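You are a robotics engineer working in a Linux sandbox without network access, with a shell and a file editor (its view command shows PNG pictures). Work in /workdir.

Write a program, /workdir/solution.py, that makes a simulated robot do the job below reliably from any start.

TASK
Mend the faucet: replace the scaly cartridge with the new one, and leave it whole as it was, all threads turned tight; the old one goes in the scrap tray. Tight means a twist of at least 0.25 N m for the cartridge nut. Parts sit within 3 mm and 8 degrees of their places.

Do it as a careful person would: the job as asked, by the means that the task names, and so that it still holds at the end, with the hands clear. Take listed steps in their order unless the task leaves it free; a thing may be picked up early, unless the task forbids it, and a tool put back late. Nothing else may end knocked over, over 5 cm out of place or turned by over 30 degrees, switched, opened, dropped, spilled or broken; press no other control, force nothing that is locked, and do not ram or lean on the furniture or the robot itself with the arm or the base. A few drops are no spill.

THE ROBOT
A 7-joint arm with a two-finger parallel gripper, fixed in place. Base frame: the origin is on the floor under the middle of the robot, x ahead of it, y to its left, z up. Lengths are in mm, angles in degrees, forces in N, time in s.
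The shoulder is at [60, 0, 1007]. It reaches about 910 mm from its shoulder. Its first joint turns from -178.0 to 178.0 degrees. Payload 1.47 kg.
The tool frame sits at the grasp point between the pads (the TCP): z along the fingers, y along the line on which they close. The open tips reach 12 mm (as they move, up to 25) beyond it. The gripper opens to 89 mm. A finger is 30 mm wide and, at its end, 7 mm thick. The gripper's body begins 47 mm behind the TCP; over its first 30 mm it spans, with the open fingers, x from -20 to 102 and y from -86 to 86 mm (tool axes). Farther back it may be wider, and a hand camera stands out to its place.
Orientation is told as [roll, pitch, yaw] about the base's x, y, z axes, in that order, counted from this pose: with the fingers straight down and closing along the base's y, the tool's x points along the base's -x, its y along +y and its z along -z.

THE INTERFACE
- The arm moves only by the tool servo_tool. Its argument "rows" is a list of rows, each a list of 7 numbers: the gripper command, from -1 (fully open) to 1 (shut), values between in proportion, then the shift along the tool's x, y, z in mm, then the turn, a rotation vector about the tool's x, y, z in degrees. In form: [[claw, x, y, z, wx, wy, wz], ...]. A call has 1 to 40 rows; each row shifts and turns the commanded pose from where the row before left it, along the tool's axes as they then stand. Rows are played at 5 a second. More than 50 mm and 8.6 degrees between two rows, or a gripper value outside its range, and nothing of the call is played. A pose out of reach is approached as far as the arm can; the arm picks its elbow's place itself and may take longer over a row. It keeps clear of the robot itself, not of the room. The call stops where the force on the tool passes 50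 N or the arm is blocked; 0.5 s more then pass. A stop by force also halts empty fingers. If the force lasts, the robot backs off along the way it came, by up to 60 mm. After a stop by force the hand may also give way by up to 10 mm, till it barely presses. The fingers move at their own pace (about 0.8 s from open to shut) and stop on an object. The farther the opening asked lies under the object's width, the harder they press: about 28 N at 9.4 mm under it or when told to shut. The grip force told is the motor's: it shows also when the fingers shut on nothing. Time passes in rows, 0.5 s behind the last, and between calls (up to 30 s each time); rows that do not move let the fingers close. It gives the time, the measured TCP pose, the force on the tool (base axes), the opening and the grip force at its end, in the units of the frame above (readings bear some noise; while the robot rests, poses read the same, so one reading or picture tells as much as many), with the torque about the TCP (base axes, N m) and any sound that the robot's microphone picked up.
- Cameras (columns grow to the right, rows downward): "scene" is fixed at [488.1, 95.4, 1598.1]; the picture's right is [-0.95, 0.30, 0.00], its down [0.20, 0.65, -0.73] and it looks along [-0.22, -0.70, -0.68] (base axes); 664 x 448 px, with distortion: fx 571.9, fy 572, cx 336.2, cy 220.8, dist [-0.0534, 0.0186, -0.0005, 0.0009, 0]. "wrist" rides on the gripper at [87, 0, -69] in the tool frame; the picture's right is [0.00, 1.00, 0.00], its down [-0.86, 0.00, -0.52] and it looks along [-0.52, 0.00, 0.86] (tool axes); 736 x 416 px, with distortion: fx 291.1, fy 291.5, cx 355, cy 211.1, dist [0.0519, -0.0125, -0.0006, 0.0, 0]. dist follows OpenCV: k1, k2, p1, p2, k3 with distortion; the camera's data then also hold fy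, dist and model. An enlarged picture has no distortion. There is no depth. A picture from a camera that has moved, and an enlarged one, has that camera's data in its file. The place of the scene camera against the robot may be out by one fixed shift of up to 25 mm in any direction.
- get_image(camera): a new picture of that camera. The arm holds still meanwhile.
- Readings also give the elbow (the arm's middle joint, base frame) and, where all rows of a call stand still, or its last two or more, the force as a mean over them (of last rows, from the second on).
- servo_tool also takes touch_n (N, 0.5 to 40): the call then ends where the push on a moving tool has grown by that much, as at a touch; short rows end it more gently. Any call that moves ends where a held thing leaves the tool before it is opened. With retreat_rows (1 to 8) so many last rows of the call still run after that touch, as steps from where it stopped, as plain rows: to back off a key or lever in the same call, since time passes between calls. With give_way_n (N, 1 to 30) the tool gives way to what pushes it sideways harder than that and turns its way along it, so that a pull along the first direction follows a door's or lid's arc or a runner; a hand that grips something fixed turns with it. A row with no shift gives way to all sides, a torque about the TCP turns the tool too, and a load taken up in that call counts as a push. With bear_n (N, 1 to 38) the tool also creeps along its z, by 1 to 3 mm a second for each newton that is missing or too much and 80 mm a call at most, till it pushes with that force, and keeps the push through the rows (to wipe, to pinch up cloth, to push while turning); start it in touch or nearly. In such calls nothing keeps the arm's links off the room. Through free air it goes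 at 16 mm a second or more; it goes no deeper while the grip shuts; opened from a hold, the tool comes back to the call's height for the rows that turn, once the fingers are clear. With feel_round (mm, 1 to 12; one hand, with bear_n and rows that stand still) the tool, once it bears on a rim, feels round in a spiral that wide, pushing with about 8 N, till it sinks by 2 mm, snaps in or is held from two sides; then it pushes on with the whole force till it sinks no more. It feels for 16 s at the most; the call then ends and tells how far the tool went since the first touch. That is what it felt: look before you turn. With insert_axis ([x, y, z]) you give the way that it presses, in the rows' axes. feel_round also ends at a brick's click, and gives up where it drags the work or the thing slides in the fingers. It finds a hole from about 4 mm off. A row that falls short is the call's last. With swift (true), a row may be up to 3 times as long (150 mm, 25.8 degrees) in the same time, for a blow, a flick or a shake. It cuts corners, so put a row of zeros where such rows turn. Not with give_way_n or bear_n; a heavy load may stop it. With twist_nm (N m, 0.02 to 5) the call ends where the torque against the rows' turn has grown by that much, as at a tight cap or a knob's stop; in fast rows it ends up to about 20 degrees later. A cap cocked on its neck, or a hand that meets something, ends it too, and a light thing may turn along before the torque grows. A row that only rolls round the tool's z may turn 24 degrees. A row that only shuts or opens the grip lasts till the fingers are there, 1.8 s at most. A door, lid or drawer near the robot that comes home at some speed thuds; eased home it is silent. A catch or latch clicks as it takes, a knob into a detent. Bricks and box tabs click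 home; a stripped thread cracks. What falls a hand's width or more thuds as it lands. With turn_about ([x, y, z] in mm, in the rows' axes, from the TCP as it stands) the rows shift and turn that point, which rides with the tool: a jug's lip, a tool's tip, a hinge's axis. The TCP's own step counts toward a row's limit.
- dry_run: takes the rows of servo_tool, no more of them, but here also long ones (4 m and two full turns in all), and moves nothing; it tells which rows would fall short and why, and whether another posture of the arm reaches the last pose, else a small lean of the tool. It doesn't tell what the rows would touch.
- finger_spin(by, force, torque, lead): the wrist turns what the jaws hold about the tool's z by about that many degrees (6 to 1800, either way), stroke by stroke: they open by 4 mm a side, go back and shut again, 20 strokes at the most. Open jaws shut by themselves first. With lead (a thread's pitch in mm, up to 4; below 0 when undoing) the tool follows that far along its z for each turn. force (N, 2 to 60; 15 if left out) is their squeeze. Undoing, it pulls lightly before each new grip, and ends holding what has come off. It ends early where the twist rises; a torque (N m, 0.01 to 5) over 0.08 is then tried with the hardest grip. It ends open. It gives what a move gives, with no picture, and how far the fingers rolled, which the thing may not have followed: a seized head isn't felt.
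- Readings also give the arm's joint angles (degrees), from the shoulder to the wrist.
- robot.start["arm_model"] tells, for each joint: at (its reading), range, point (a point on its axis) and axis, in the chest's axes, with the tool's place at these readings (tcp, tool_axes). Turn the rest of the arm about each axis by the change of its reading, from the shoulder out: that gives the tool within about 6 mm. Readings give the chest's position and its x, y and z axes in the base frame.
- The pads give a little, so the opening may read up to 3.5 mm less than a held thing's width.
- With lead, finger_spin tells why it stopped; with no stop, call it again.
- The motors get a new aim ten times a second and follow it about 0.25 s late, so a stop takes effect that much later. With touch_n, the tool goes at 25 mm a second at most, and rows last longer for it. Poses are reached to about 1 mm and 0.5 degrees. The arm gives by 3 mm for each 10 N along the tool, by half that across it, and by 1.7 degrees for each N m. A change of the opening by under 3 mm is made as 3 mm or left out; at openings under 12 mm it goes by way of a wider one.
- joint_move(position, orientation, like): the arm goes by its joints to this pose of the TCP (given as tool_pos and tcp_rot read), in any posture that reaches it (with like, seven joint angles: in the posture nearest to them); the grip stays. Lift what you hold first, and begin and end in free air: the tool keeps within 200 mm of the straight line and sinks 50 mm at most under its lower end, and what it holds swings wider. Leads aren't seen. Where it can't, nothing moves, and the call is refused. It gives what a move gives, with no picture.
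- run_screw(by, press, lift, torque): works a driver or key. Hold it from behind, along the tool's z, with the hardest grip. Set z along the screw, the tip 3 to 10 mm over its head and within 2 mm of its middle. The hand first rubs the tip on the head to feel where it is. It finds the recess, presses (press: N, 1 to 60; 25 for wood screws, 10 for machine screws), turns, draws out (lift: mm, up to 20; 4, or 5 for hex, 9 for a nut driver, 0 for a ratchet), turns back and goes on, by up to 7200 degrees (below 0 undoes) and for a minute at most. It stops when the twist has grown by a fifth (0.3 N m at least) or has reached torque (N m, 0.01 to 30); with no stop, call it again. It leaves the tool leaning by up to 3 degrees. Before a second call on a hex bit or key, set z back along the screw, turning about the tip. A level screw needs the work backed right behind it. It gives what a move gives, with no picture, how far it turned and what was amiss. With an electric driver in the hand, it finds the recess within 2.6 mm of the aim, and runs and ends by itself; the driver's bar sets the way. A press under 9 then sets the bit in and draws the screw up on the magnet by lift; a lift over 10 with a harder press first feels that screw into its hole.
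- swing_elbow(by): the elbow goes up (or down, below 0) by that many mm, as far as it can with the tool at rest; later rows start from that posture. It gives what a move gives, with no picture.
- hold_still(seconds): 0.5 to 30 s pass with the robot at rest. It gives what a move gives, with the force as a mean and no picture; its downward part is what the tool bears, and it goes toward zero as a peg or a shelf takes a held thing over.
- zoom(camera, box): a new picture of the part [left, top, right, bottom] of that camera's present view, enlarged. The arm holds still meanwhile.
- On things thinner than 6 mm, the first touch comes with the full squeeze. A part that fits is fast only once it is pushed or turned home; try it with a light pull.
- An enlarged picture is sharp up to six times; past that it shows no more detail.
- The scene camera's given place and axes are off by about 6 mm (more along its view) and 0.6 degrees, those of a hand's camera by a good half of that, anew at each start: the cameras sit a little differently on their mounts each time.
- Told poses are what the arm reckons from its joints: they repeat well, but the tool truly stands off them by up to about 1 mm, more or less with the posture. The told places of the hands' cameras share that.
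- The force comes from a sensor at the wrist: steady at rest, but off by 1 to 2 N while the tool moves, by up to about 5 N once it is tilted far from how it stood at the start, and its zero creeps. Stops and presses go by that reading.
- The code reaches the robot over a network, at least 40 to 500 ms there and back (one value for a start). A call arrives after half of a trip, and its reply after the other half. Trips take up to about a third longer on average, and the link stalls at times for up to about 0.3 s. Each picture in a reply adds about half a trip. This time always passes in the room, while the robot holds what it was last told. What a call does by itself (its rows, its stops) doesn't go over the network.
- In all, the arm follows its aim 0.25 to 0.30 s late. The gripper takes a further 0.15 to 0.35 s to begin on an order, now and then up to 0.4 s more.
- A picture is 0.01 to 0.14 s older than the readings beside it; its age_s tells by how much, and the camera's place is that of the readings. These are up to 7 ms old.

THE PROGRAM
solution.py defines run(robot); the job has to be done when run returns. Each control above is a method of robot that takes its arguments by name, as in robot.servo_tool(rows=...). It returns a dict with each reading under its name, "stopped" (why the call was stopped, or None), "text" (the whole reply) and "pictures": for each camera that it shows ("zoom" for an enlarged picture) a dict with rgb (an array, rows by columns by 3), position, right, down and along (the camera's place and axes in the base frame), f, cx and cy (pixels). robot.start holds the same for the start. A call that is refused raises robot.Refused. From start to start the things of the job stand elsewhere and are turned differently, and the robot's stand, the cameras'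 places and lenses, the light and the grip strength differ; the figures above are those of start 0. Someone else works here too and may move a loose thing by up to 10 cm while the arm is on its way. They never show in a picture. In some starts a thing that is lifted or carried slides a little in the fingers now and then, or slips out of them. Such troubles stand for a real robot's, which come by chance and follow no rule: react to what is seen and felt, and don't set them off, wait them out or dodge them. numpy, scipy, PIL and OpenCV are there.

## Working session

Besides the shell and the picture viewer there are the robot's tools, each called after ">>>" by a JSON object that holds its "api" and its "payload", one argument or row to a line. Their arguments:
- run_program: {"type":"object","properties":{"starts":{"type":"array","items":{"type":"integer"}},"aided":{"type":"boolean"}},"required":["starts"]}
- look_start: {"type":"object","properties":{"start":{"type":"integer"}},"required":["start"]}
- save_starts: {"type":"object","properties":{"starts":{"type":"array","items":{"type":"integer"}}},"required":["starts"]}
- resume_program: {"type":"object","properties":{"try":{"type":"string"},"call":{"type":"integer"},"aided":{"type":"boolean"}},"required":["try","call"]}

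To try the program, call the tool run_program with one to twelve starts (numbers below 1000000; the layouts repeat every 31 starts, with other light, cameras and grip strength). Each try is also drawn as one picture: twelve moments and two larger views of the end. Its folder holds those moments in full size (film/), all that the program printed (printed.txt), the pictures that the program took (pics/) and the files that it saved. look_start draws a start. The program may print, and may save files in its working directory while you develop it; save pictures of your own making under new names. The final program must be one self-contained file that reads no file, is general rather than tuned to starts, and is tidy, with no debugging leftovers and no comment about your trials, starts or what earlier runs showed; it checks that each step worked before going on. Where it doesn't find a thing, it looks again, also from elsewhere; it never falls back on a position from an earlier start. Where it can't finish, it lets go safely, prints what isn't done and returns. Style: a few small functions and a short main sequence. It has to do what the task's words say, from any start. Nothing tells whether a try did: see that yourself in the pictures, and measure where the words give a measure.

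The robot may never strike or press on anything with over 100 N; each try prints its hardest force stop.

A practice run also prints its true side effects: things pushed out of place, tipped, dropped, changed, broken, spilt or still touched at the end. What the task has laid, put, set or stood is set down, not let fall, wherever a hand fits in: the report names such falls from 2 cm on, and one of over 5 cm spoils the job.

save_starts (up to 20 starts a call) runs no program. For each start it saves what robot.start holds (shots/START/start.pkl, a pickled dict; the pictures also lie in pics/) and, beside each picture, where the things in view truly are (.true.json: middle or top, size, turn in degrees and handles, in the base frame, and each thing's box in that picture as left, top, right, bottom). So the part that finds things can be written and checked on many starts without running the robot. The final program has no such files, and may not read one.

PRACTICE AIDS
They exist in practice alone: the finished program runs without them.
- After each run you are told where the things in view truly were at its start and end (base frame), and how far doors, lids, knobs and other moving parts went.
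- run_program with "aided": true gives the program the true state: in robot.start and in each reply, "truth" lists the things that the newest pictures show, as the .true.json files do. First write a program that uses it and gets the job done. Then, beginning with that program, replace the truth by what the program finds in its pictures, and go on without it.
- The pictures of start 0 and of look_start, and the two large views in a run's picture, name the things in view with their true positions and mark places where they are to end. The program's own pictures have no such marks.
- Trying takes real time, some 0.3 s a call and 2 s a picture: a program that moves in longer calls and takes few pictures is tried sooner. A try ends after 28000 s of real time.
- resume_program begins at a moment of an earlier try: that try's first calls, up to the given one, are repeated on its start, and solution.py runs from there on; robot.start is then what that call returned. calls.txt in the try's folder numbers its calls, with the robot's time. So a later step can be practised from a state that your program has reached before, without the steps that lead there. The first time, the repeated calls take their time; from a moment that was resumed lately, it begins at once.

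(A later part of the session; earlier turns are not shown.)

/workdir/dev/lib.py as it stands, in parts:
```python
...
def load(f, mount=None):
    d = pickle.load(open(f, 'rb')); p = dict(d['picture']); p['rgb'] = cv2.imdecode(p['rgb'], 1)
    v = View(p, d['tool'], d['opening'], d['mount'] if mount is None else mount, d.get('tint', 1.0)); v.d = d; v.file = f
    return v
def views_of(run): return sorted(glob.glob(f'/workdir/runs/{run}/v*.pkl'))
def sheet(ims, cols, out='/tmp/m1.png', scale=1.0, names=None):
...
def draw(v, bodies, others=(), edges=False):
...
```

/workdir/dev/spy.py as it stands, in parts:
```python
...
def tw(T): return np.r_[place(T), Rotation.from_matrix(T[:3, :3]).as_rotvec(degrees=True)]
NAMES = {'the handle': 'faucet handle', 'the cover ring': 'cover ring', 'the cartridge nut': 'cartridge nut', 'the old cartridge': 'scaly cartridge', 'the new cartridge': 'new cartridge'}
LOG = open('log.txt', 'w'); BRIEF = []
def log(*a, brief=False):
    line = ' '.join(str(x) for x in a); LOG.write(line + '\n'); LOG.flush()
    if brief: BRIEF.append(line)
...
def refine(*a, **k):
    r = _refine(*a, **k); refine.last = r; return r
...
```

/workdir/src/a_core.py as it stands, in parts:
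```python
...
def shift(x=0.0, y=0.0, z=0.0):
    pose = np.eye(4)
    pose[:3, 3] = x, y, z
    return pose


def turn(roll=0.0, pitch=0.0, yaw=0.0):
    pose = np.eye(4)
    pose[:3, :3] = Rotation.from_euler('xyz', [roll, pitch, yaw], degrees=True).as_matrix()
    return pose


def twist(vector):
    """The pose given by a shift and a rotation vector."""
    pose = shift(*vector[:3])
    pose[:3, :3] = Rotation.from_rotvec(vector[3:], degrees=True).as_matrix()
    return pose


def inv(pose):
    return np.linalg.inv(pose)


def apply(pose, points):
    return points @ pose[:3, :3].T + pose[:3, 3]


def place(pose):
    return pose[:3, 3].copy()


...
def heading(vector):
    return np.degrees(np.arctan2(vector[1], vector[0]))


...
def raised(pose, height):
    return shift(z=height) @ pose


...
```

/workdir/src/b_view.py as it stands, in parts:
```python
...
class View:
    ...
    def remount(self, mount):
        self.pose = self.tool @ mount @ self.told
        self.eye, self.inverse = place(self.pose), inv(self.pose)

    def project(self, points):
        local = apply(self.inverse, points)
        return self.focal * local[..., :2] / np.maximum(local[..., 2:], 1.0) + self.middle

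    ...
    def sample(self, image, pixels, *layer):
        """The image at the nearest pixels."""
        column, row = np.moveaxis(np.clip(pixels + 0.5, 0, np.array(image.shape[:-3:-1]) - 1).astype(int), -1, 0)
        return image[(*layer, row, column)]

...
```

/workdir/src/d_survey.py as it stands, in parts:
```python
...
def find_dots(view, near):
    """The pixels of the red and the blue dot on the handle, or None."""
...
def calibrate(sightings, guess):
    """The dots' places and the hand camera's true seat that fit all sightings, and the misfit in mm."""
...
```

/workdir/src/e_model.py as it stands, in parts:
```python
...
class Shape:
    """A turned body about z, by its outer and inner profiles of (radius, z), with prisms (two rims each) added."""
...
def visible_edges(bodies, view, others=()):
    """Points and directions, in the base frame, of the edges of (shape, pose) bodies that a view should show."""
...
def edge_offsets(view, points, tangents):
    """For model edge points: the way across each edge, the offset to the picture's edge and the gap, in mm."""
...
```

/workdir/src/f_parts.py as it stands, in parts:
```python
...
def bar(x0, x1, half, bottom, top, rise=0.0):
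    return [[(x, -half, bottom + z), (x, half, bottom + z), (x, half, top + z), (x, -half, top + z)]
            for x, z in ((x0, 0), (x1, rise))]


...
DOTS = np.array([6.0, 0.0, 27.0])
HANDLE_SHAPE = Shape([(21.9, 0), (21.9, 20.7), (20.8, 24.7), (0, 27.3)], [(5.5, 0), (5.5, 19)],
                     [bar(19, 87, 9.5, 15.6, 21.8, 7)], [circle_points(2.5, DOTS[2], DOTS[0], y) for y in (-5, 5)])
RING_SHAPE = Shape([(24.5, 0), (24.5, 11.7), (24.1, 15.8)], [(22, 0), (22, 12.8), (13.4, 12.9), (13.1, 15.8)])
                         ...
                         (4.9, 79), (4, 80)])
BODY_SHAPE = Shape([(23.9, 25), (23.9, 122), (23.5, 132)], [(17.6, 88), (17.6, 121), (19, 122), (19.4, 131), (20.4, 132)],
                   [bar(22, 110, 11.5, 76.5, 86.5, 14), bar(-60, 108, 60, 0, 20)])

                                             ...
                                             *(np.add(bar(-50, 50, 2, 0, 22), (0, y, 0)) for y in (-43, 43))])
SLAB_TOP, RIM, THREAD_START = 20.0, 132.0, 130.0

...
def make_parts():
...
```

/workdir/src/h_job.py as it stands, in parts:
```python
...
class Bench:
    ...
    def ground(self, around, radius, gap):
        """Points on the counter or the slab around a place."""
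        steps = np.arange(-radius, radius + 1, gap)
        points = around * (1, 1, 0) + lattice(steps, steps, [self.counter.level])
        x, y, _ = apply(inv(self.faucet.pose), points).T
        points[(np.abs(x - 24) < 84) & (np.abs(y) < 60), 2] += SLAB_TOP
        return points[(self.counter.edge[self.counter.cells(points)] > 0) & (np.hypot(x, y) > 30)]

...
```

View /tmp/m1.png

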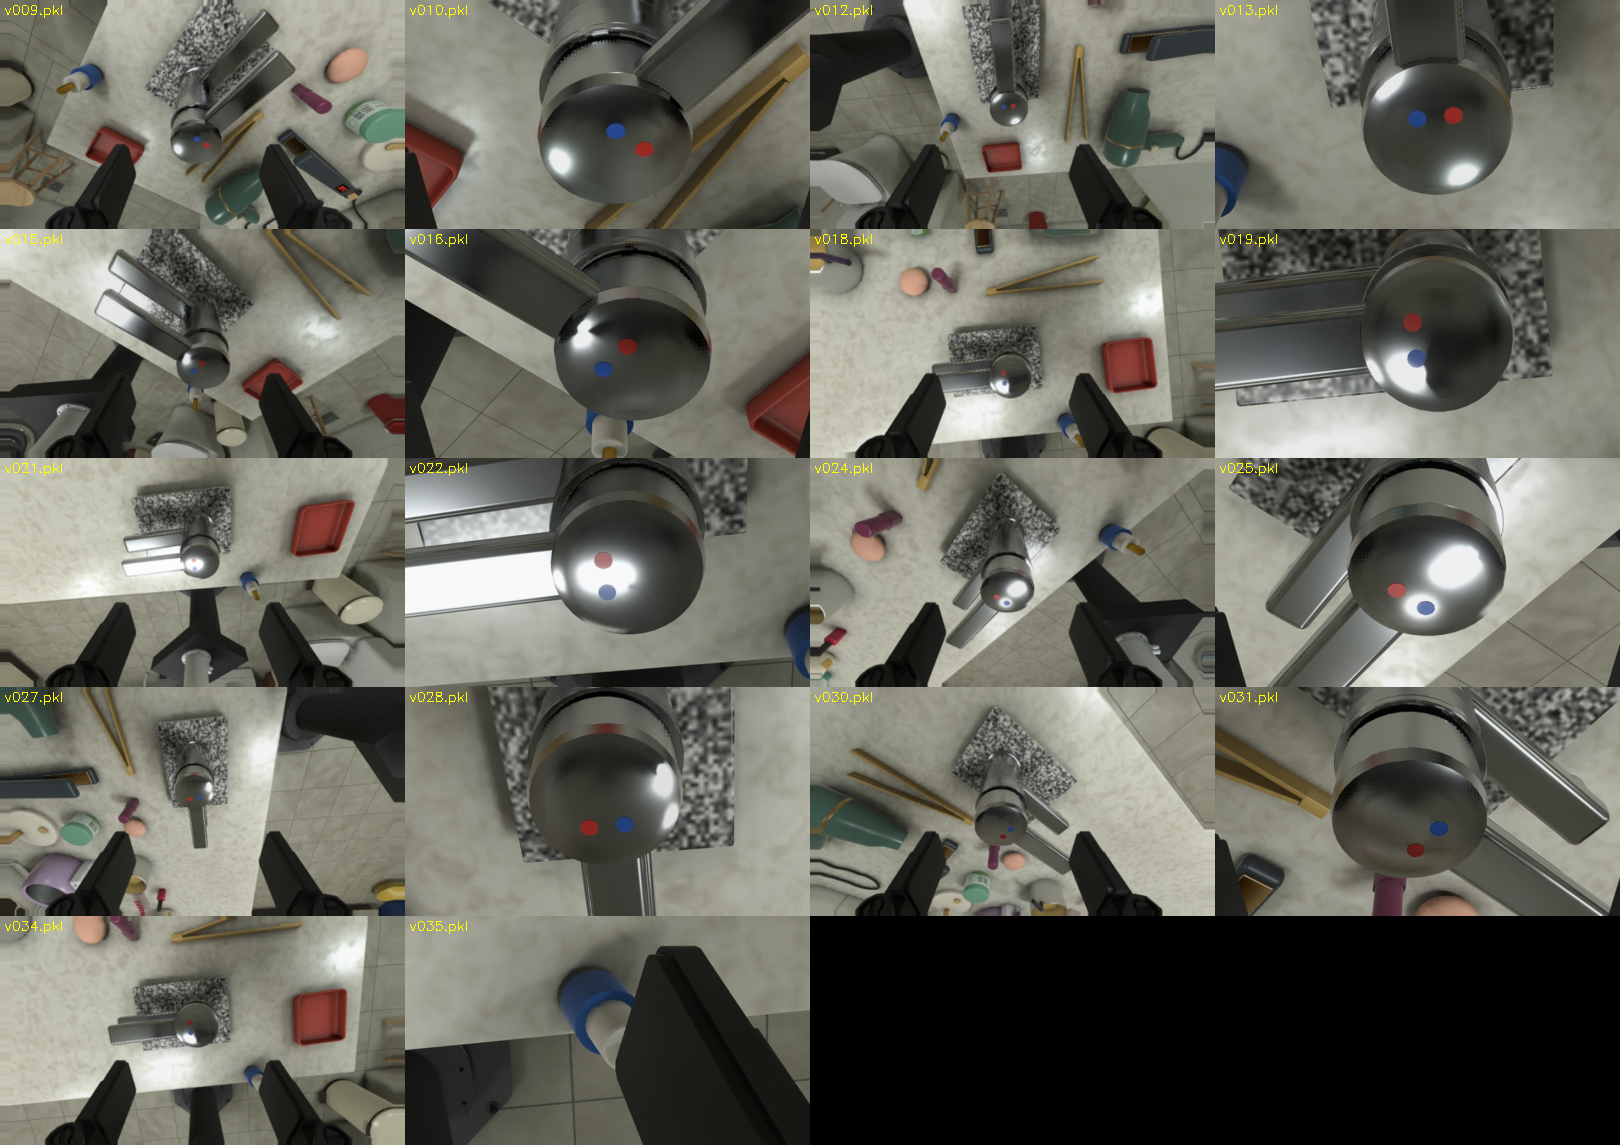

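```bash
cd /workdir; python - <<'E'
exec(open('/workdir/dev/lib.py').read())
import collections
ims=[]
for run,F,ns in (('024_start8',(435,-463),(9,21,24,34,75)),('024_start2',(470,-498),(96,121,139))):
    pose=shift(F[0]-0.4,F[1]+0.6*(run[-1]=='8'),819.5)@turn(yaw=45)
    for n in ns:
        f=f'runs/{run}/v{n:03d}.pkl'
        if not os.path.exists(f): print('no',f); continue
        m=pickle.load(open(f'runs/{run}/v035.pkl','rb'))['mount']
        v=load(f,m)
        ims.append(draw(v,[(BODY_SHAPE,pose)],[(HANDLE_SHAPE,raised(pose,149.5)),(RING_SHAPE,raised(pose,132))] if n<40 else []))
sheet(ims,2)
E
```

```text
no runs/024_start2/v096.pkl
no runs/024_start2/v121.pkl
no runs/024_start2/v139.pkl
```

View /tmp/m1.png

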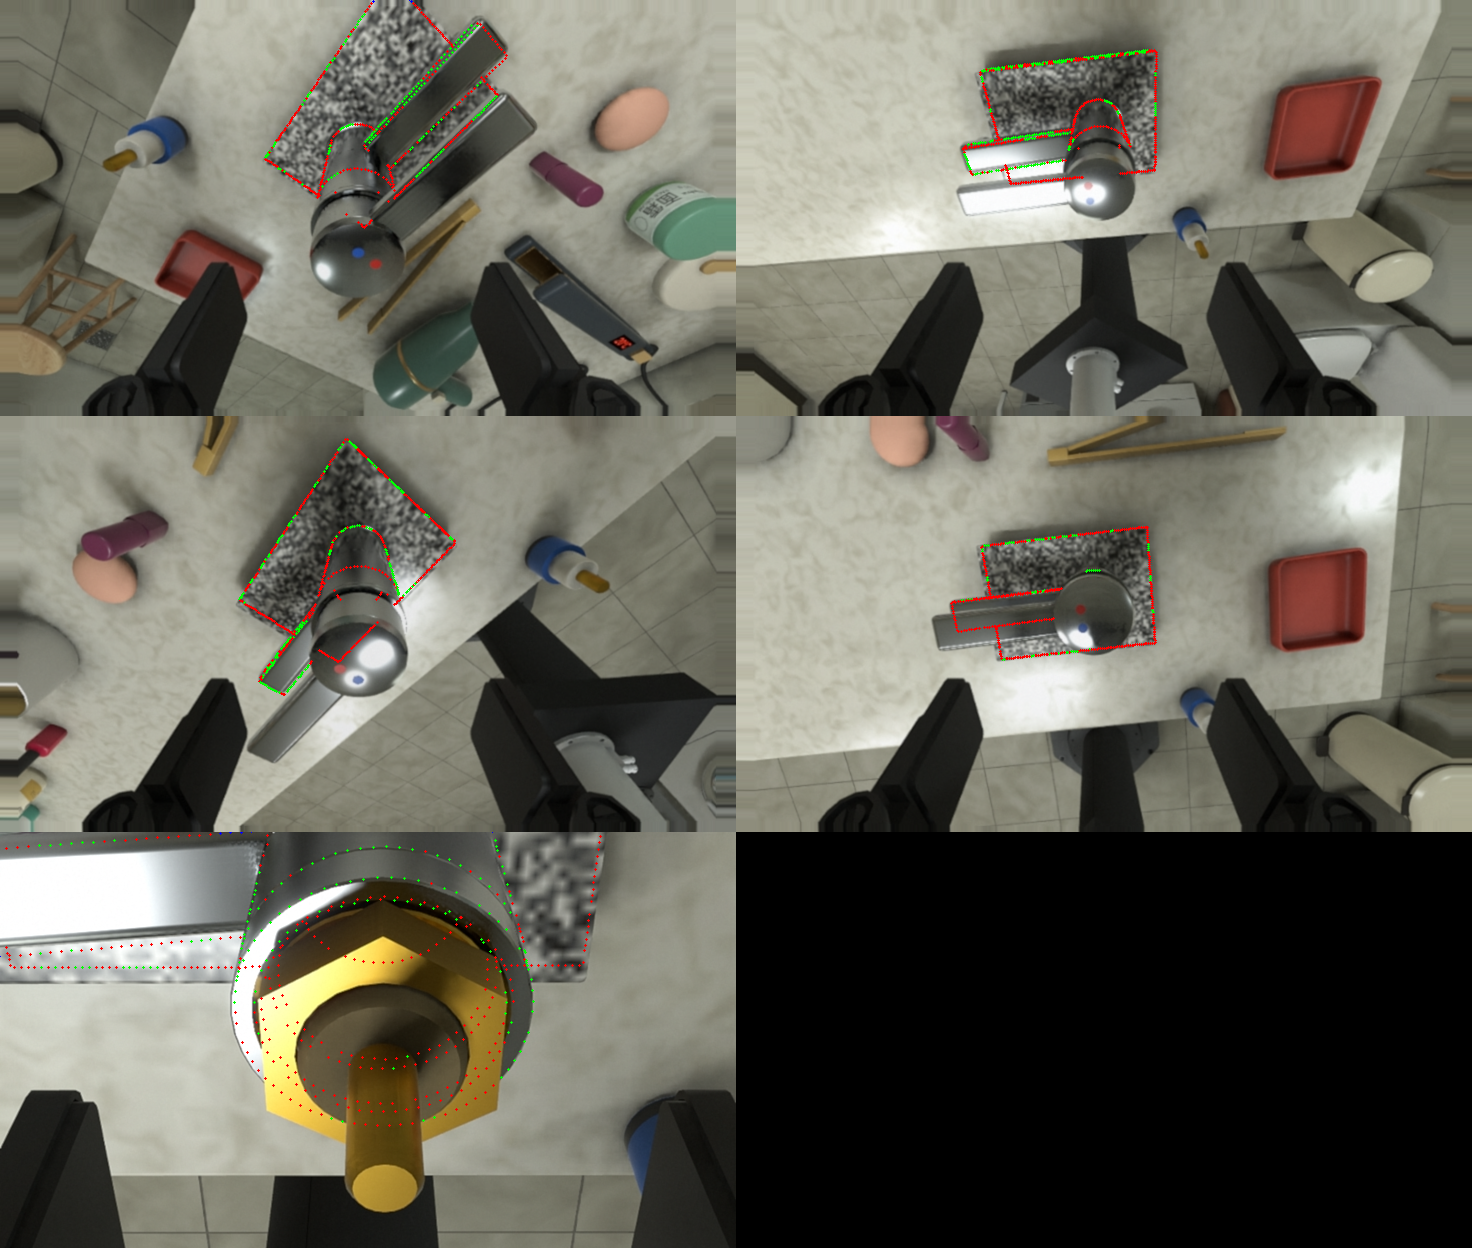

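```bash
cd /workdir; python - <<'E'
import json,glob
d=json.load(open(glob.glob('shots/2/pics/*scene*.true.json')[0]))
for t in (d if isinstance(d,list) else d.get('things',d)):
    if any(k in t['name'] for k in ('faucet','ring','cartridge','scrap')): print(t)
E
cat > dev/fitslab.py <<'E'
exec(open('/workdir/dev/lib.py').read())
runs={'024_start2':(470,-498),'024_start3':(541,-357),'024_start5':(506,-463),'024_start7':(400,-428),'024_start8':(435,-463),'024_start11':(506,-463),'024_start13':(364,-463),'024_start20':(470,-428)}
data=[]
for run in runs:
    fs=views_of(run); last=sorted(glob.glob(f'runs/{run}/m*.pkl'))[0]; n=int(last[-7:-4])
    m=pickle.load(open(f'runs/{run}/v{n:03d}.pkl','rb'))['mount']
    vs=[load(f,m) for f in fs if int(f[-7:-4])<n-3][-16:]
    wide,close=vs[0::2],vs[1::2]
    near=np.array([*runs[run],996.])
    s=[(c,find_dots(c,near)) for c in close]; s=[x for x in s if x[1] is not None]
    dots,mm,e=calibrate(s,near)
    pose=shift(*dots.mean(0))@turn(yaw=45)@shift(*-DOTS)@shift(z=-149.5)
    print(run,place(pose)-(*runs[run],820),round(e,2),len(s),round(heading(dots[1]-dots[0])-90,1))
    pose[2,3]=820
    for v in wide: v.remount(mm); data.append((v,pose))
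pickle.dump([(v.file,v.pose,p) for v,p in data],open('/tmp/slabdata.pkl','wb'))
# slab faces: average the texture energy on planes
out=[]
for z in (10,20,25,30,35):
    acc=0;cnt=0
    g=np.mgrid[-80:80:0.5,-80:130:0.5]; P=np.dstack([g[1],g[0],0*g[0]+z])
    for v,pose in data:
        uv=v.project(apply(pose,P)).astype(np.float32)
        grey=np.log(v.rgb.mean(2)+20).astype(np.float32)
        im=cv2.remap(grey,uv[...,0],uv[...,1],cv2.INTER_LINEAR); ok=v.sample(v.unhidden,uv)
        acc=acc+im*ok; cnt=cnt+ok
    im=acc/np.maximum(cnt,1); im=np.clip((im-im.min())/np.ptp(im)*255,0,255).astype(np.uint8)
    out.append(np.dstack([im]*3))
sheet(out,3,names=[10,20,25,30,35])
E
python dev/fitslab.py
```

```text
{'name': 'new cartridge', 'centre': [354.0, -535.0, 860.0], 'size': [35.0, 35.0, 80.0], 'yaw': 24.0, 'tilt': 0, 'foot_top_z': [820.0, 900.0], 'box': [315, 309, 339, 350]}
{'name': 'faucet handle', 'centre': [493.0, -475.0, 983.0], 'size': [109.0, 44.0, 29.0], 'yaw': -135.0, 'tilt': 2, 'foot_top_z': [967.0, 1000.0], 'box': [397, 286, 485, 325]}
{'name': 'cover ring', 'centre': [470.0, -498.0, 960.0], 'size': [49.0, 49.0, 16.0], 'yaw': -135.0, 'tilt': 0, 'foot_top_z': [952.0, 968.0], 'box': [394, 302, 433, 334]}
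{'name': 'mixer scrap', 'top': [265.0, -652.0, 824.0], 'size': [94.0, 84.0], 'yaw': -62.0}
{'name': 'spare faucet body', 'centre': [491.0, -478.0, 886.0], 'size': [178.0, 120.0, 132.0], 'yaw': -135.0, 'tilt': 0, 'foot_top_z': [820.0, 952.0], 'box': [358, 315, 494, 408]}
024_start2 [ 0.06  0.29 -1.27] 0.04 8 45.6
024_start3 [-0.61 -0.51 -0.58] 0.06 8 45.0
024_start5 [-0.73 -0.71  0.45] 0.09 8 44.4
024_start7 [1.27 0.9  0.9 ] 0.06 7 45.7
024_start8 [ 0.25  1.18 -0.62] 0.07 7 45.3
024_start11 [ 0.59 -0.59 -1.18] 0.05 8 45.4
024_start13 [-0.64  0.42 -0.13] 0.06 8 45.2
024_start20 [ 0.49 -0.52 -0.8 ] 0.04 8 45.1
```

View /tmp/m1.png

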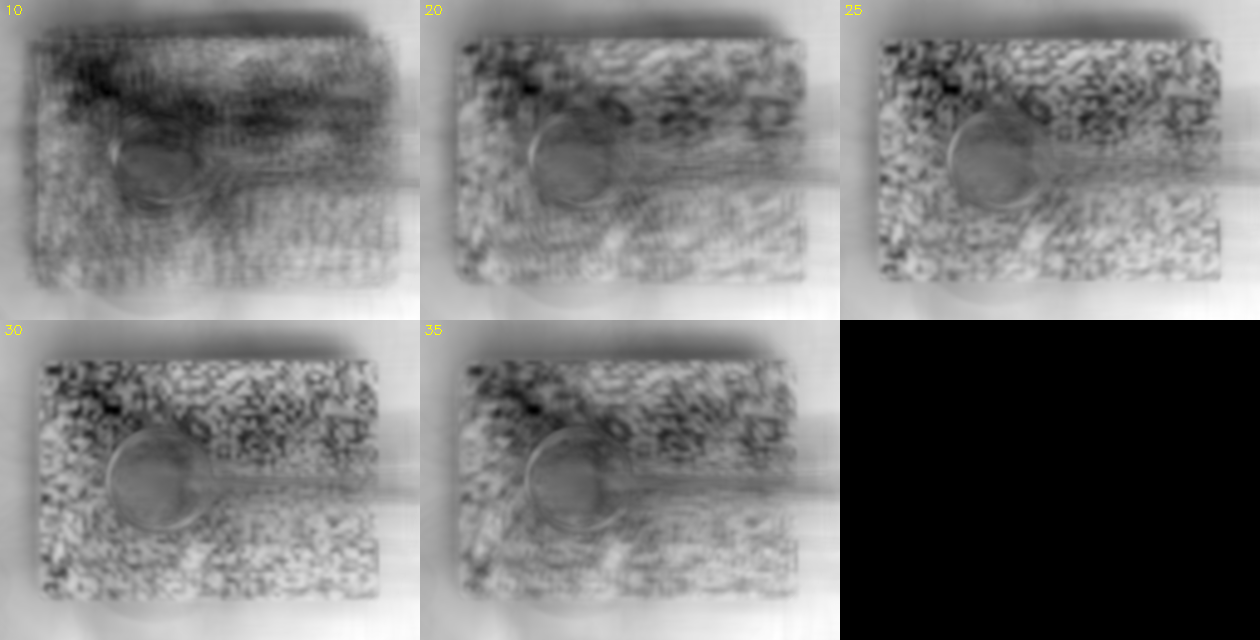

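```bash
cd /workdir; cat > dev/fitslab2.py <<'E'
exec(open('/workdir/dev/lib.py').read())
data=[]
for f,vp,p in pickle.load(open('/tmp/slabdata.pkl','rb')):
    v=load(f); v.pose=vp; v.eye=place(vp); v.inverse=inv(vp); data.append((v,p))
def ortho(P):
    acc=0;cnt=0
    for v,pose in data:
        uv=v.project(apply(pose,P)).astype(np.float32)
        grey=np.log(v.rgb.mean(2)+20).astype(np.float32)
        im=cv2.remap(grey,uv[...,0],uv[...,1],cv2.INTER_LINEAR); ok=v.sample(v.unhidden,uv)
        acc=acc+im*ok; cnt=cnt+ok
    return acc/np.maximum(cnt,1)
for z in np.arange(25,31.1,1):
    g=np.mgrid[-55:55:0.5,-55:-30:0.5]; im=ortho(np.dstack([g[1],g[0],0*g[0]+z])); print(z,round(float((im-cv2.GaussianBlur(im,(0,0),5)).std()),4))
def score(prism):
    sh=Shape([(0,0),(0,1)],prisms=[prism]); tot=0;n=0
    for v,pose in data[::2]:
        p,t=visible_edges([(sh,pose)],v,[(HANDLE_SHAPE,raised(pose,149.5)),(RING_SHAPE,raised(pose,132)),(col,pose)])
        ok=v.sample(v.unhidden,v.project(p))
        if ok.sum()>3:
            _,off,gap,px=edge_offsets(v,p[ok],t[ok]); tot+=np.exp(-0.5*(gap/1.0)**2).sum(); n+=ok.sum()
    return tot/n
col=Shape([(23.9,25),(23.9,132)])
x=np.array([116,11.5,76.5,86.5,15.])
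for it in range(3):
    for k in range(5):
        best=max((score(bar(22,*(x+d*np.eye(5)[k]))),d) for d in np.array([-2,-1,0,1,2])*(1.5 if it==0 else 0.5))
        x[k]+=best[1]
    print(x,best[0])
x=np.array([-60,110,60,0,28.])
for it in range(2):
    for k in (0,1,2,4):
        best=max((score(bar(*(x+d*np.eye(5)[k]))),d) for d in np.array([-2,-1,0,1,2])*(1 if it==0 else 0.4))
        x[k]+=best[1]
    print(x,best[0])
E
python dev/fitslab2.py
```

```text
25.0 0.0847
26.0 0.0905
27.0 0.0946
28.0 0.0964
29.0 0.0958
30.0 0.0927
31.0 0.0876
[113.   10.   73.5  86.5  15. ] 0.6147145891830483
[112.   10.   72.5  86.5  15. ] 0.6258023186210464
[111.   10.   72.   86.5  14.5] 0.6342640404115559
[-61. 109.  60.   0.  27.] 0.30352873642917644
[-61.  109.4  60.    0.   26.2] 0.3074122679136546
```

```bash
cd /workdir; cat > /tmp/a.py <<'E'
exec(open('/workdir/dev/fitslab2.py').read().split('for z in')[0])
sh=Shape([(23.9, 28), (23.9, 122), (23.5, 132)], [(17.6, 88), (17.6, 121), (19, 122), (19.4, 131), (20.4, 132)],[bar(22, 116, 11, 72, 85, 16), bar(-60, 110, 60, 0, 28)])
ims=[]
for v,pose in data[0:8]:
    s=3; v.rgb=cv2.resize(v.rgb,None,fx=s,fy=s,interpolation=cv2.INTER_CUBIC); v.focal=v.focal*s; v.middle=(v.middle+.5)*s-.5
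    p,t=visible_edges([(sh,pose)],v,[(HANDLE_SHAPE,raised(pose,149.5)),(RING_SHAPE,raised(pose,132))])
    im=v.rgb.copy()
    for q in v.project(p)[::2]: cv2.circle(im,tuple(np.round(q).astype(int).tolist()),1,(255,0,0),-1)
    c=np.clip(v.project(apply(pose,np.array([60,0,70.]))),(250,200),(1900,1000)).astype(int)
    ims.append(im[c[1]-200:c[1]+200,c[0]-250:c[0]+250])
sheet(ims,3)
E
python /tmp/a.py
```

```text
(no output)
```

View /tmp/m1.png

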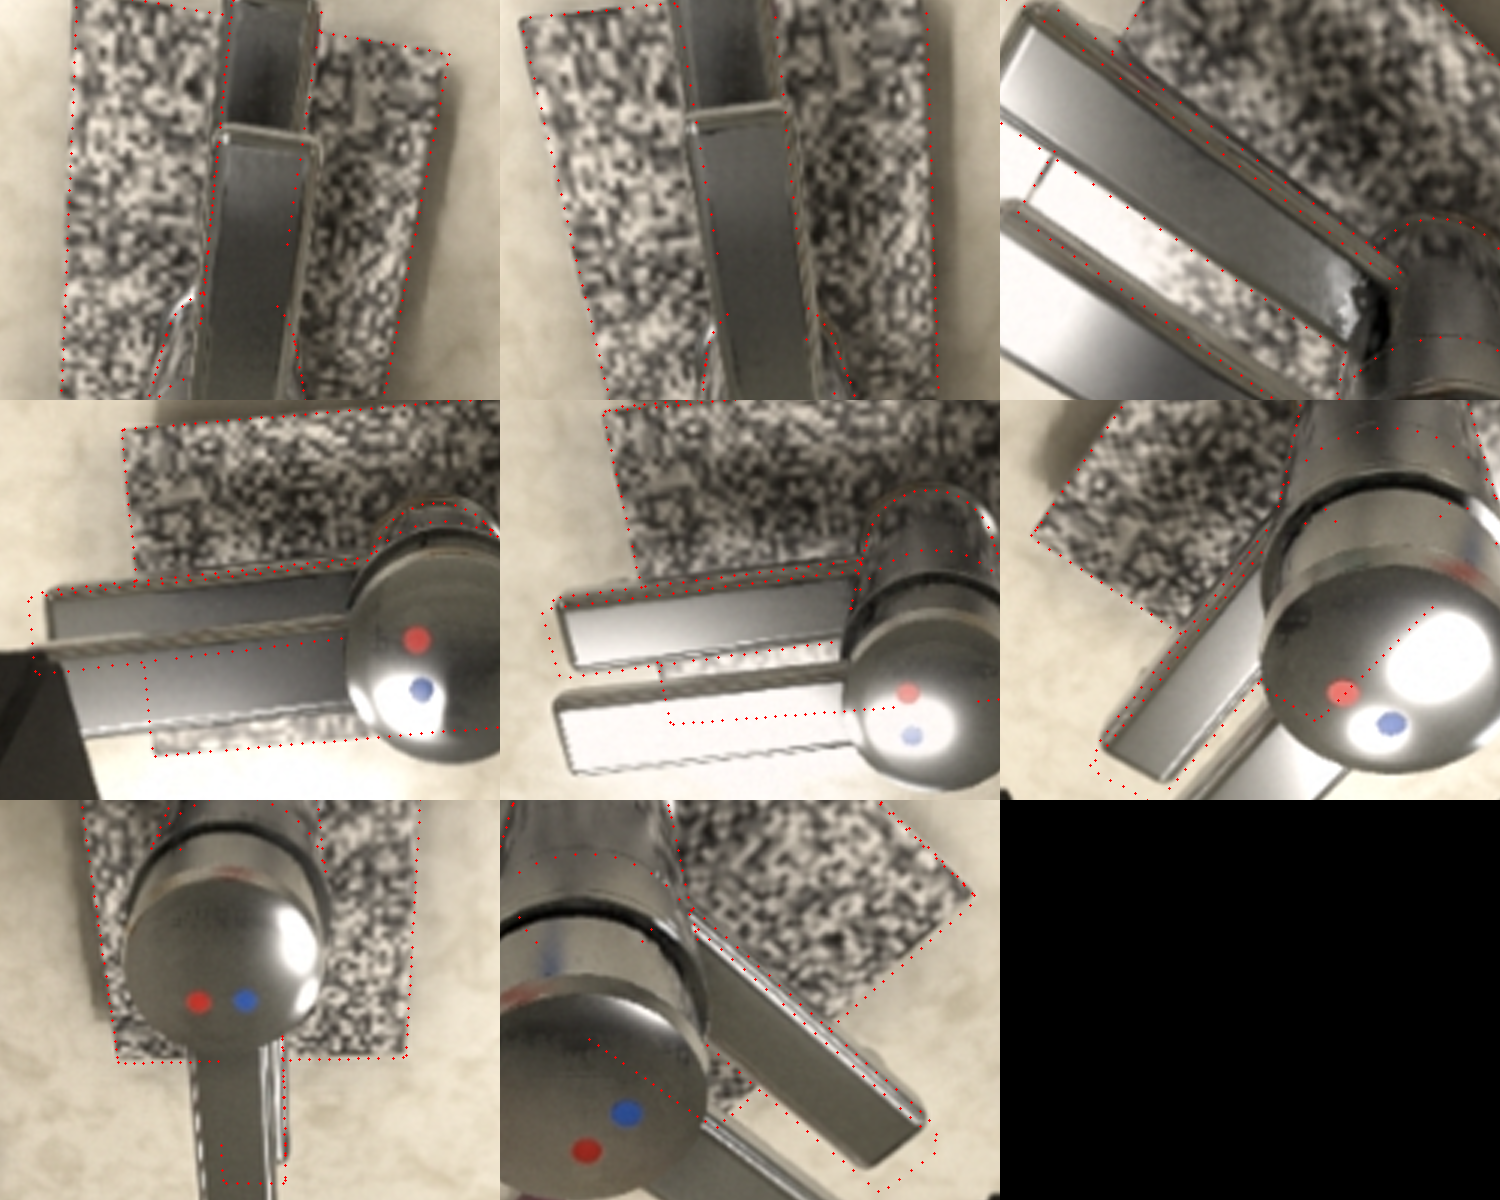

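```bash
cd /workdir; for r in 2 3 5 7 11 20; do echo == $r; grep -h "spin ->\|feel_round\|TROUBLE" runs/024_start$r/log.txt | sed 's/ \+/ /g; s/; the commanded.*//; s/tool_pos://; s/fingers rolled://' | cut -c1-170; done
cat > dev/bias.py <<'E'
exec(open('/workdir/dev/lib.py').read())
import collections
NAMES = {'the handle': 'faucet handle', 'the cover ring': 'cover ring', 'the cartridge nut': 'cartridge nut', 'the old cartridge': 'scaly cartridge', 'the new cartridge': 'new cartridge'}
P={p.name:p for p in make_parts()}
acc=collections.defaultdict(list)
for f in sorted(sum((glob.glob(f'/workdir/runs/{g}/m*.pkl') for g in sys.argv[1:]),[])):
    m=pickle.load(open(f,'rb')); d=pickle.load(open(f.replace('/m','/v'),'rb'))
    t=d['truth'].get(NAMES[m['part']])
    if not m['out'] or not t or t.get('tilt',0)>5: continue
    p=P[m['part']]; c=apply(m['pose'],np.array([32.5,0,14.5]) if 'handle' in p.name else p.shape.middle)
    e=c-t['centre']
    if np.abs(e).max()>6: continue
    key=(p.name,'held' if m['held']==p.name else 'faucet' if c[2]>920 else 'counter')
    acc[key].append(np.r_[d['tool'][:3,:3].T@e,max(m['fits'])])
for k in sorted(acc):
    a=np.array(acc[k]); print(k,len(a),'mean',a.mean(0),'sd',a.std(0),'minfit',a[:,3].min().round(2))
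E
python dev/bias.py '024_*' '022_*'
```

```text
== 2
[79 t192] spin ->  [470.1, -497.5, 981.5] |  -880.0 | strokes: 6
[80 t224] spin ->  [470.1, -498.9, 987.5] |  -350.0 | strokes: 3 | stopped: it has come off its thread and is still held
[150 t422] spin ->  [470.5, -497.9, 978.8] |  900.0 | strokes: 7
[151 t450] spin ->  [470.4, -498.7, 977.9] |  190.0 | strokes: 4 | stopped: the twist at the wrist rose to the torque asked for
[170 t486] feel_round ->  [470.6, -498.0, 979.3] | the tool went since the first touch: [-0.3, 1.6, -6.9] | stopped in row 2: it sank and bears again, or is held from two
== 3
[83 t185] spin ->  [540.4, -357.3, 979.2] |  -711.0 | strokes: 6
[84 t234] spin ->  [540.1, -357.6, 986.0] |  -540.0 | strokes: 4 | stopped: it has come off its thread and is still held
[156 t422] spin ->  [539.9, -357.1, 977.6] |  900.0 | strokes: 7
[157 t449] spin ->  [540.1, -357.8, 978.0] |  202.0 | strokes: 4 | stopped: the twist at the wrist rose to the torque asked for
== 5
[80 t210] spin ->  [504.3, -463.1, 981.2] |  -701.0 | strokes: 6
[81 t260] spin ->  [504.9, -464.2, 989.2] |  -540.0 | strokes: 4 | stopped: it has come off its thread and is still held
[151 t472] spin ->  [504.8, -463.7, 980.2] |  900.0 | strokes: 7
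[152 t499] spin ->  [505.0, -463.5, 979.1] |  196.0 | strokes: 4 | stopped: the twist at the wrist rose to the torque asked for
== 7
[81 t194] spin ->  [400.1, -427.9, 986.2] |  -930.0 | strokes: 6
[82 t212] spin ->  [400.0, -428.1, 991.8] |  -180.0 | strokes: 2 | stopped: it has come off its thread and is still held
[125 t286] feel_round ->  [400.6, -427.3, 978.3] | the tool went since the first touch: [-0.8, 1.3, -20.2] | stopped in row 2: it sank and bears again, or is held from tw
[161 t398] spin ->  [400.1, -427.6, 979.6] |  900.0 | strokes: 6
[162 t434] spin ->  [400.0, -427.6, 979.1] |  197.0 | strokes: 4 | stopped: the twist at the wrist rose to the torque asked for
== 11
[79 t180] spin ->  [505.6, -462.8, 980.8] |  -880.0 | strokes: 6
[80 t213] spin ->  [506.4, -464.4, 986.5] |  -360.0 | strokes: 3 | stopped: it has come off its thread and is still held
[124 t299] feel_round ->  [504.8, -463.9, 976.9] | the tool went since the first touch: [-0.7, 0.1, 0.1] | stopped in row 2: it sank and bears again, or is held from two 
[160 t421] spin ->  [505.7, -463.1, 977.7] |  900.0 | strokes: 7
[161 t449] spin ->  [505.5, -463.0, 977.3] |  176.0 | strokes: 4 | stopped: the twist at the wrist rose to the torque asked for
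[180 t485] feel_round ->  [505.6, -462.9, 977.6] | the tool went since the first touch: [-0.6, 0.5, -0.4] | stopped in row 2: it sank and bears again, or is held from two
== 20
[83 t194] spin ->  [469.8, -428.1, 980.1] |  -701.0 | strokes: 6
[84 t241] spin ->  [469.4, -428.2, 987.7] |  -540.0 | strokes: 4 | stopped: it has come off its thread and is still held
[127 t338] feel_round ->  [469.3, -427.9, 977.5] | the tool went since the first touch: [-1.3, 1.3, 0.3] | stopped in row 2: it sank and bears again, or is held from two 
[171 t471] spin ->  [469.7, -428.0, 978.4] |  900.0 | strokes: 6
[172 t507] spin ->  [469.9, -428.3, 977.6] |  189.0 | strokes: 4 | stopped: the twist at the wrist rose to the torque asked for
[191 t543] feel_round ->  [470.0, -428.3, 978.5] | the tool went since the first touch: [-1.1, 0.9, -6.8] | stopped in row 2: it sank and bears again, or is held from two
[215 t588] feel_round ->  [469.9, -428.5, 996.0] | the tool went since the first touch: [-0.4, -0.2, -16.9] | stopped in row 2: it sank and bears again, or is held from t
('the cartridge nut', 'counter') 16 mean [-0.41 -0.05  0.24  0.91] sd [0.91 0.89 0.62 0.02] minfit 0.88
('the cartridge nut', 'faucet') 30 mean [-0.44  0.48  0.62  0.85] sd [0.83 0.83 0.61 0.06] minfit 0.67
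('the cartridge nut', 'held') 32 mean [-0.41  0.03  0.41  0.86] sd [0.83 1.02 0.61 0.03] minfit 0.77
('the cover ring', 'counter') 17 mean [-1.02  0.68  1.37  0.89] sd [0.75 0.86 0.61 0.02] minfit 0.84
('the cover ring', 'faucet') 16 mean [-0.8   0.05  0.89  0.82] sd [0.92 0.82 0.56 0.04] minfit 0.76
('the cover ring', 'held') 40 mean [-1.65  0.55  1.41  0.86] sd [0.99 0.66 0.66 0.02] minfit 0.78
('the handle', 'counter') 16 mean [-0.83 -0.04  0.53  0.84] sd [1.18 0.94 0.56 0.01] minfit 0.82
('the handle', 'faucet') 15 mean [-0.72  0.11  0.63  0.84] sd [0.86 0.65 0.67 0.02] minfit 0.79
('the handle', 'held') 31 mean [-1.27  0.16  1.28  0.77] sd [1.11 0.81 0.63 0.03] minfit 0.72
('the new cartridge', 'counter') 17 mean [-0.57  0.06  1.42  0.74] sd [0.86 0.77 1.02 0.02] minfit 0.71
('the new cartridge', 'faucet') 18 mean [-0.42  0.17  0.68  0.64] sd [0.95 0.67 1.24 0.06] minfit 0.53
('the new cartridge', 'held') 18 mean [-0.71  0.52  1.24  0.73] sd [0.57 0.96 0.71 0.02] minfit 0.67
('the old cartridge', 'counter') 8 mean [-0.04  0.1   0.88  0.66] sd [0.64 0.64 0.54 0.02] minfit 0.63
('the old cartridge', 'faucet') 18 mean [-1.38  0.7   1.32  0.62] sd [1.16 0.78 0.66 0.04] minfit 0.54
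('the old cartridge', 'held') 8 mean [-0.61  0.31  1.09  0.67] sd [0.7  0.87 0.81 0.03] minfit 0.64
```

```bash
cd /workdir; python - <<'E'
def sub(f,a,b,n=1):
    s=open(f).read(); assert s.count(a)==n,(f,a,s.count(a)); open(f,'w').write(s.replace(a,b))
P='src/f_parts.py'
sub(P,"Shape([(23.9, 25), (23.9, 122)","Shape([(23.9, 33), (23.9, 122)")
sub(P,"[bar(22, 110, 11.5, 76.5, 86.5, 14), bar(-60, 108, 60, 0, 20)]","[bar(22, 111, 11, 71, 85.5, 15), bar(-60, 110, 60, 0, 28)]")
sub(P,"SLAB_TOP, RIM, THREAD_START = 20.0, 132.0, 130.0","SLAB_TOP, THREAD_START = 28.0, 130.0")
sub('src/h_job.py',"(np.abs(x - 24) < 84)","(np.abs(x - 25) < 85)")
E
for r in 5 20; do tail -22 runs/024_start$r/log.txt | grep "measure\|feel" | sed 's/ \+/ /g' | cut -c1-150; done
cat > /tmp/a.py <<'E'
exec(open('/workdir/dev/fitslab2.py').read().split('def ortho')[0])
rng=np.random.default_rng(0); R=[]
for v,pose in data:
    d=shift(*place(pose))@twist([*rng.normal(0,1.5,2),0,0,0,rng.normal(0,2)])@shift(*-place(pose)); p=d@pose
    m,fit=refine([(BODY_SHAPE,p),(RING_SHAPE,raised(p,132)),(HANDLE_SHAPE,raised(p,149.5))],[v],(3,3,0.01,0.01,0.01,3))
    R.append([*tw(inv(pose)@m@p)[[0,1,5]],fit])
R=np.array(R); print(R.mean(0),R.std(0)); print(R.reshape(8,8,4).mean(0)); print(R.reshape(8,8,4).std(0))
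for k in range(8):
    vs=[v for v,_ in data[8*k:8*k+8]]; pose=data[8*k][1]
    m,fit=refine([(BODY_SHAPE,pose),(RING_SHAPE,raised(pose,132))],vs,(2,2,1,0.01,0.01,5),3,[(HANDLE_SHAPE,raised(pose,149.5))]); print(tw(inv(pose)@m@pose),round(fit,2))
E
python /tmp/a.py
```

```text
[183 t563] measure -> the handle v183 True first 0.85 best 0.85 n1 [200.8 29.5 13.6] slant 0.4 yaw 62 | err [-1.4 -2.5 0.1] true slant 0
[189 t573] measure -> the handle v189 True first 0.82 best 0.82 n1 HELD lean -0.0 [201.6 28.7 24.2] slant 0.5 yaw 62 | err [-1.2 -2.6 -0.3] true slant
[191 t579] measure -> the handle v191 True first 0.81 best 0.81 n1 HELD lean -0.1 [ 0.5 -0.8 191.9] slant 0.3 yaw 41 | err [-0.7 -2.2 -0.4] true slant
[191 t579] measure_faucet -> 0.20 [ 504.81 -464.17 820.65] 39.7
[198 t592] measure_faucet -> 0.32 [ 504.81 -464.17 820.65] 39.7
[198 t592] measure -> the handle v198 True first 0.84 best 0.84 n1 [ -0.1 -0. 164.2] slant 2.1 yaw 40 | err [-0.3 -1.4 0.8] true slant 2
[204 t566] measure -> the handle v204 True first 0.83 best 0.83 n1 [203.9 -15.2 13.6] slant 0.3 yaw 62 | err [-1. -1.5 -1. ] true slant 0
[210 t575] measure -> the handle v210 True first 0.81 best 0.81 n1 HELD lean 0.1 [204. -16.1 24.1] slant 0.3 yaw 62 | err [-0.1 -2.2 -1.5] true slant 
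[212 t581] measure -> the handle v212 True first 0.77 best 0.77 n1 HELD lean 0.3 [ -1.5 -0.2 190.8] slant 0.1 yaw 41 | err [-0.6 -1.6 -1.7] true slant
[212 t581] measure_faucet -> 0.18 [ 469.85 -428.91 819.48] 40.4
[215 t588] feel_round -> tool_pos: [469.9, -428.5, 996.0] | the tool went since the first touch: [-0.4, -0.2, -16.9] | stopped in row 2: it sank and b
[220 t594] measure_faucet -> 0.22 [ 469.85 -428.91 819.48] 40.4
[220 t594] measure -> the handle v220 True first 0.21 best 0.83 n15 [ -0.3 -0.1 163.7] slant 3.0 yaw 42 | err [-1.1 -0.6 -1.4] true slant 2
[-0.38  0.07 -0.21  0.36] [0.45 0.36 0.75 0.03]
[[-0.5   0.05  0.24  0.34]
 [-0.96  0.46  0.3   0.3 ]
 [-0.16  0.3  -0.48  0.38]
 [-0.    0.25 -0.88  0.36]
 [ 0.08 -0.23 -0.67  0.37]
 [-0.33 -0.15 -0.46  0.39]
 [-0.61 -0.02  0.09  0.36]
 [-0.59 -0.06  0.14  0.36]]
[[0.51 0.26 1.15 0.02]
 [0.46 0.17 0.83 0.02]
 [0.25 0.32 0.34 0.03]
 [0.1  0.19 0.18 0.02]
 [0.18 0.39 0.42 0.01]
 [0.19 0.34 0.31 0.01]
 [0.28 0.16 0.59 0.02]
 [0.34 0.33 0.49 0.02]]
[-0.41  0.06 -0.78 -0.    0.   -0.2 ] 0.3
[-0.57  0.23 -0.09 -0.    0.   -0.81] 0.3
[-0.42  0.34  0.38  0.    0.   -0.89] 0.33
[-0.61 -0.05  0.56 -0.    0.    0.1 ] 0.31
[-0.44  0.39 -0.92  0.    0.   -0.16] 0.31
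[-0.61 -0.02 -0.96 -0.    0.    0.08] 0.32
[-0.6   0.28 -0.46  0.    0.   -0.46] 0.33
[-0.45  0.06 -0.64 -0.    0.   -0.26] 0.3
```

```bash
cd /workdir; python - <<'E'
exec(open('/workdir/dev/lib.py').read())
P={p.name:p for p in make_parts()}
ims=[];seen=set()
for f in sorted(glob.glob('/workdir/runs/024_start11/m*.pkl')):
    m=pickle.load(open(f,'rb')); p=P[m['part']]
    if not m['out']: continue
    key=(p.name,'held' if m['held']==p.name else 'faucet' if m['pose'][2,3]>880 else 'counter')
    if key in seen or key[1]=='faucet' and 'cartridge' not in key[0]: continue
    seen.add(key); v=load(f.replace('/m','/v'))
    others=[(BODY_SHAPE,m['parts']['the faucet'])]
    im=draw(v,[(p.shape,m['pose'])],others); c=int(np.clip(v.project(apply(m['pose'],p.shape.middle))[0],200,536))
    ims.append(im[:,c-200:c+200])
sheet(ims,4)
E
```

```text
(no output)
```

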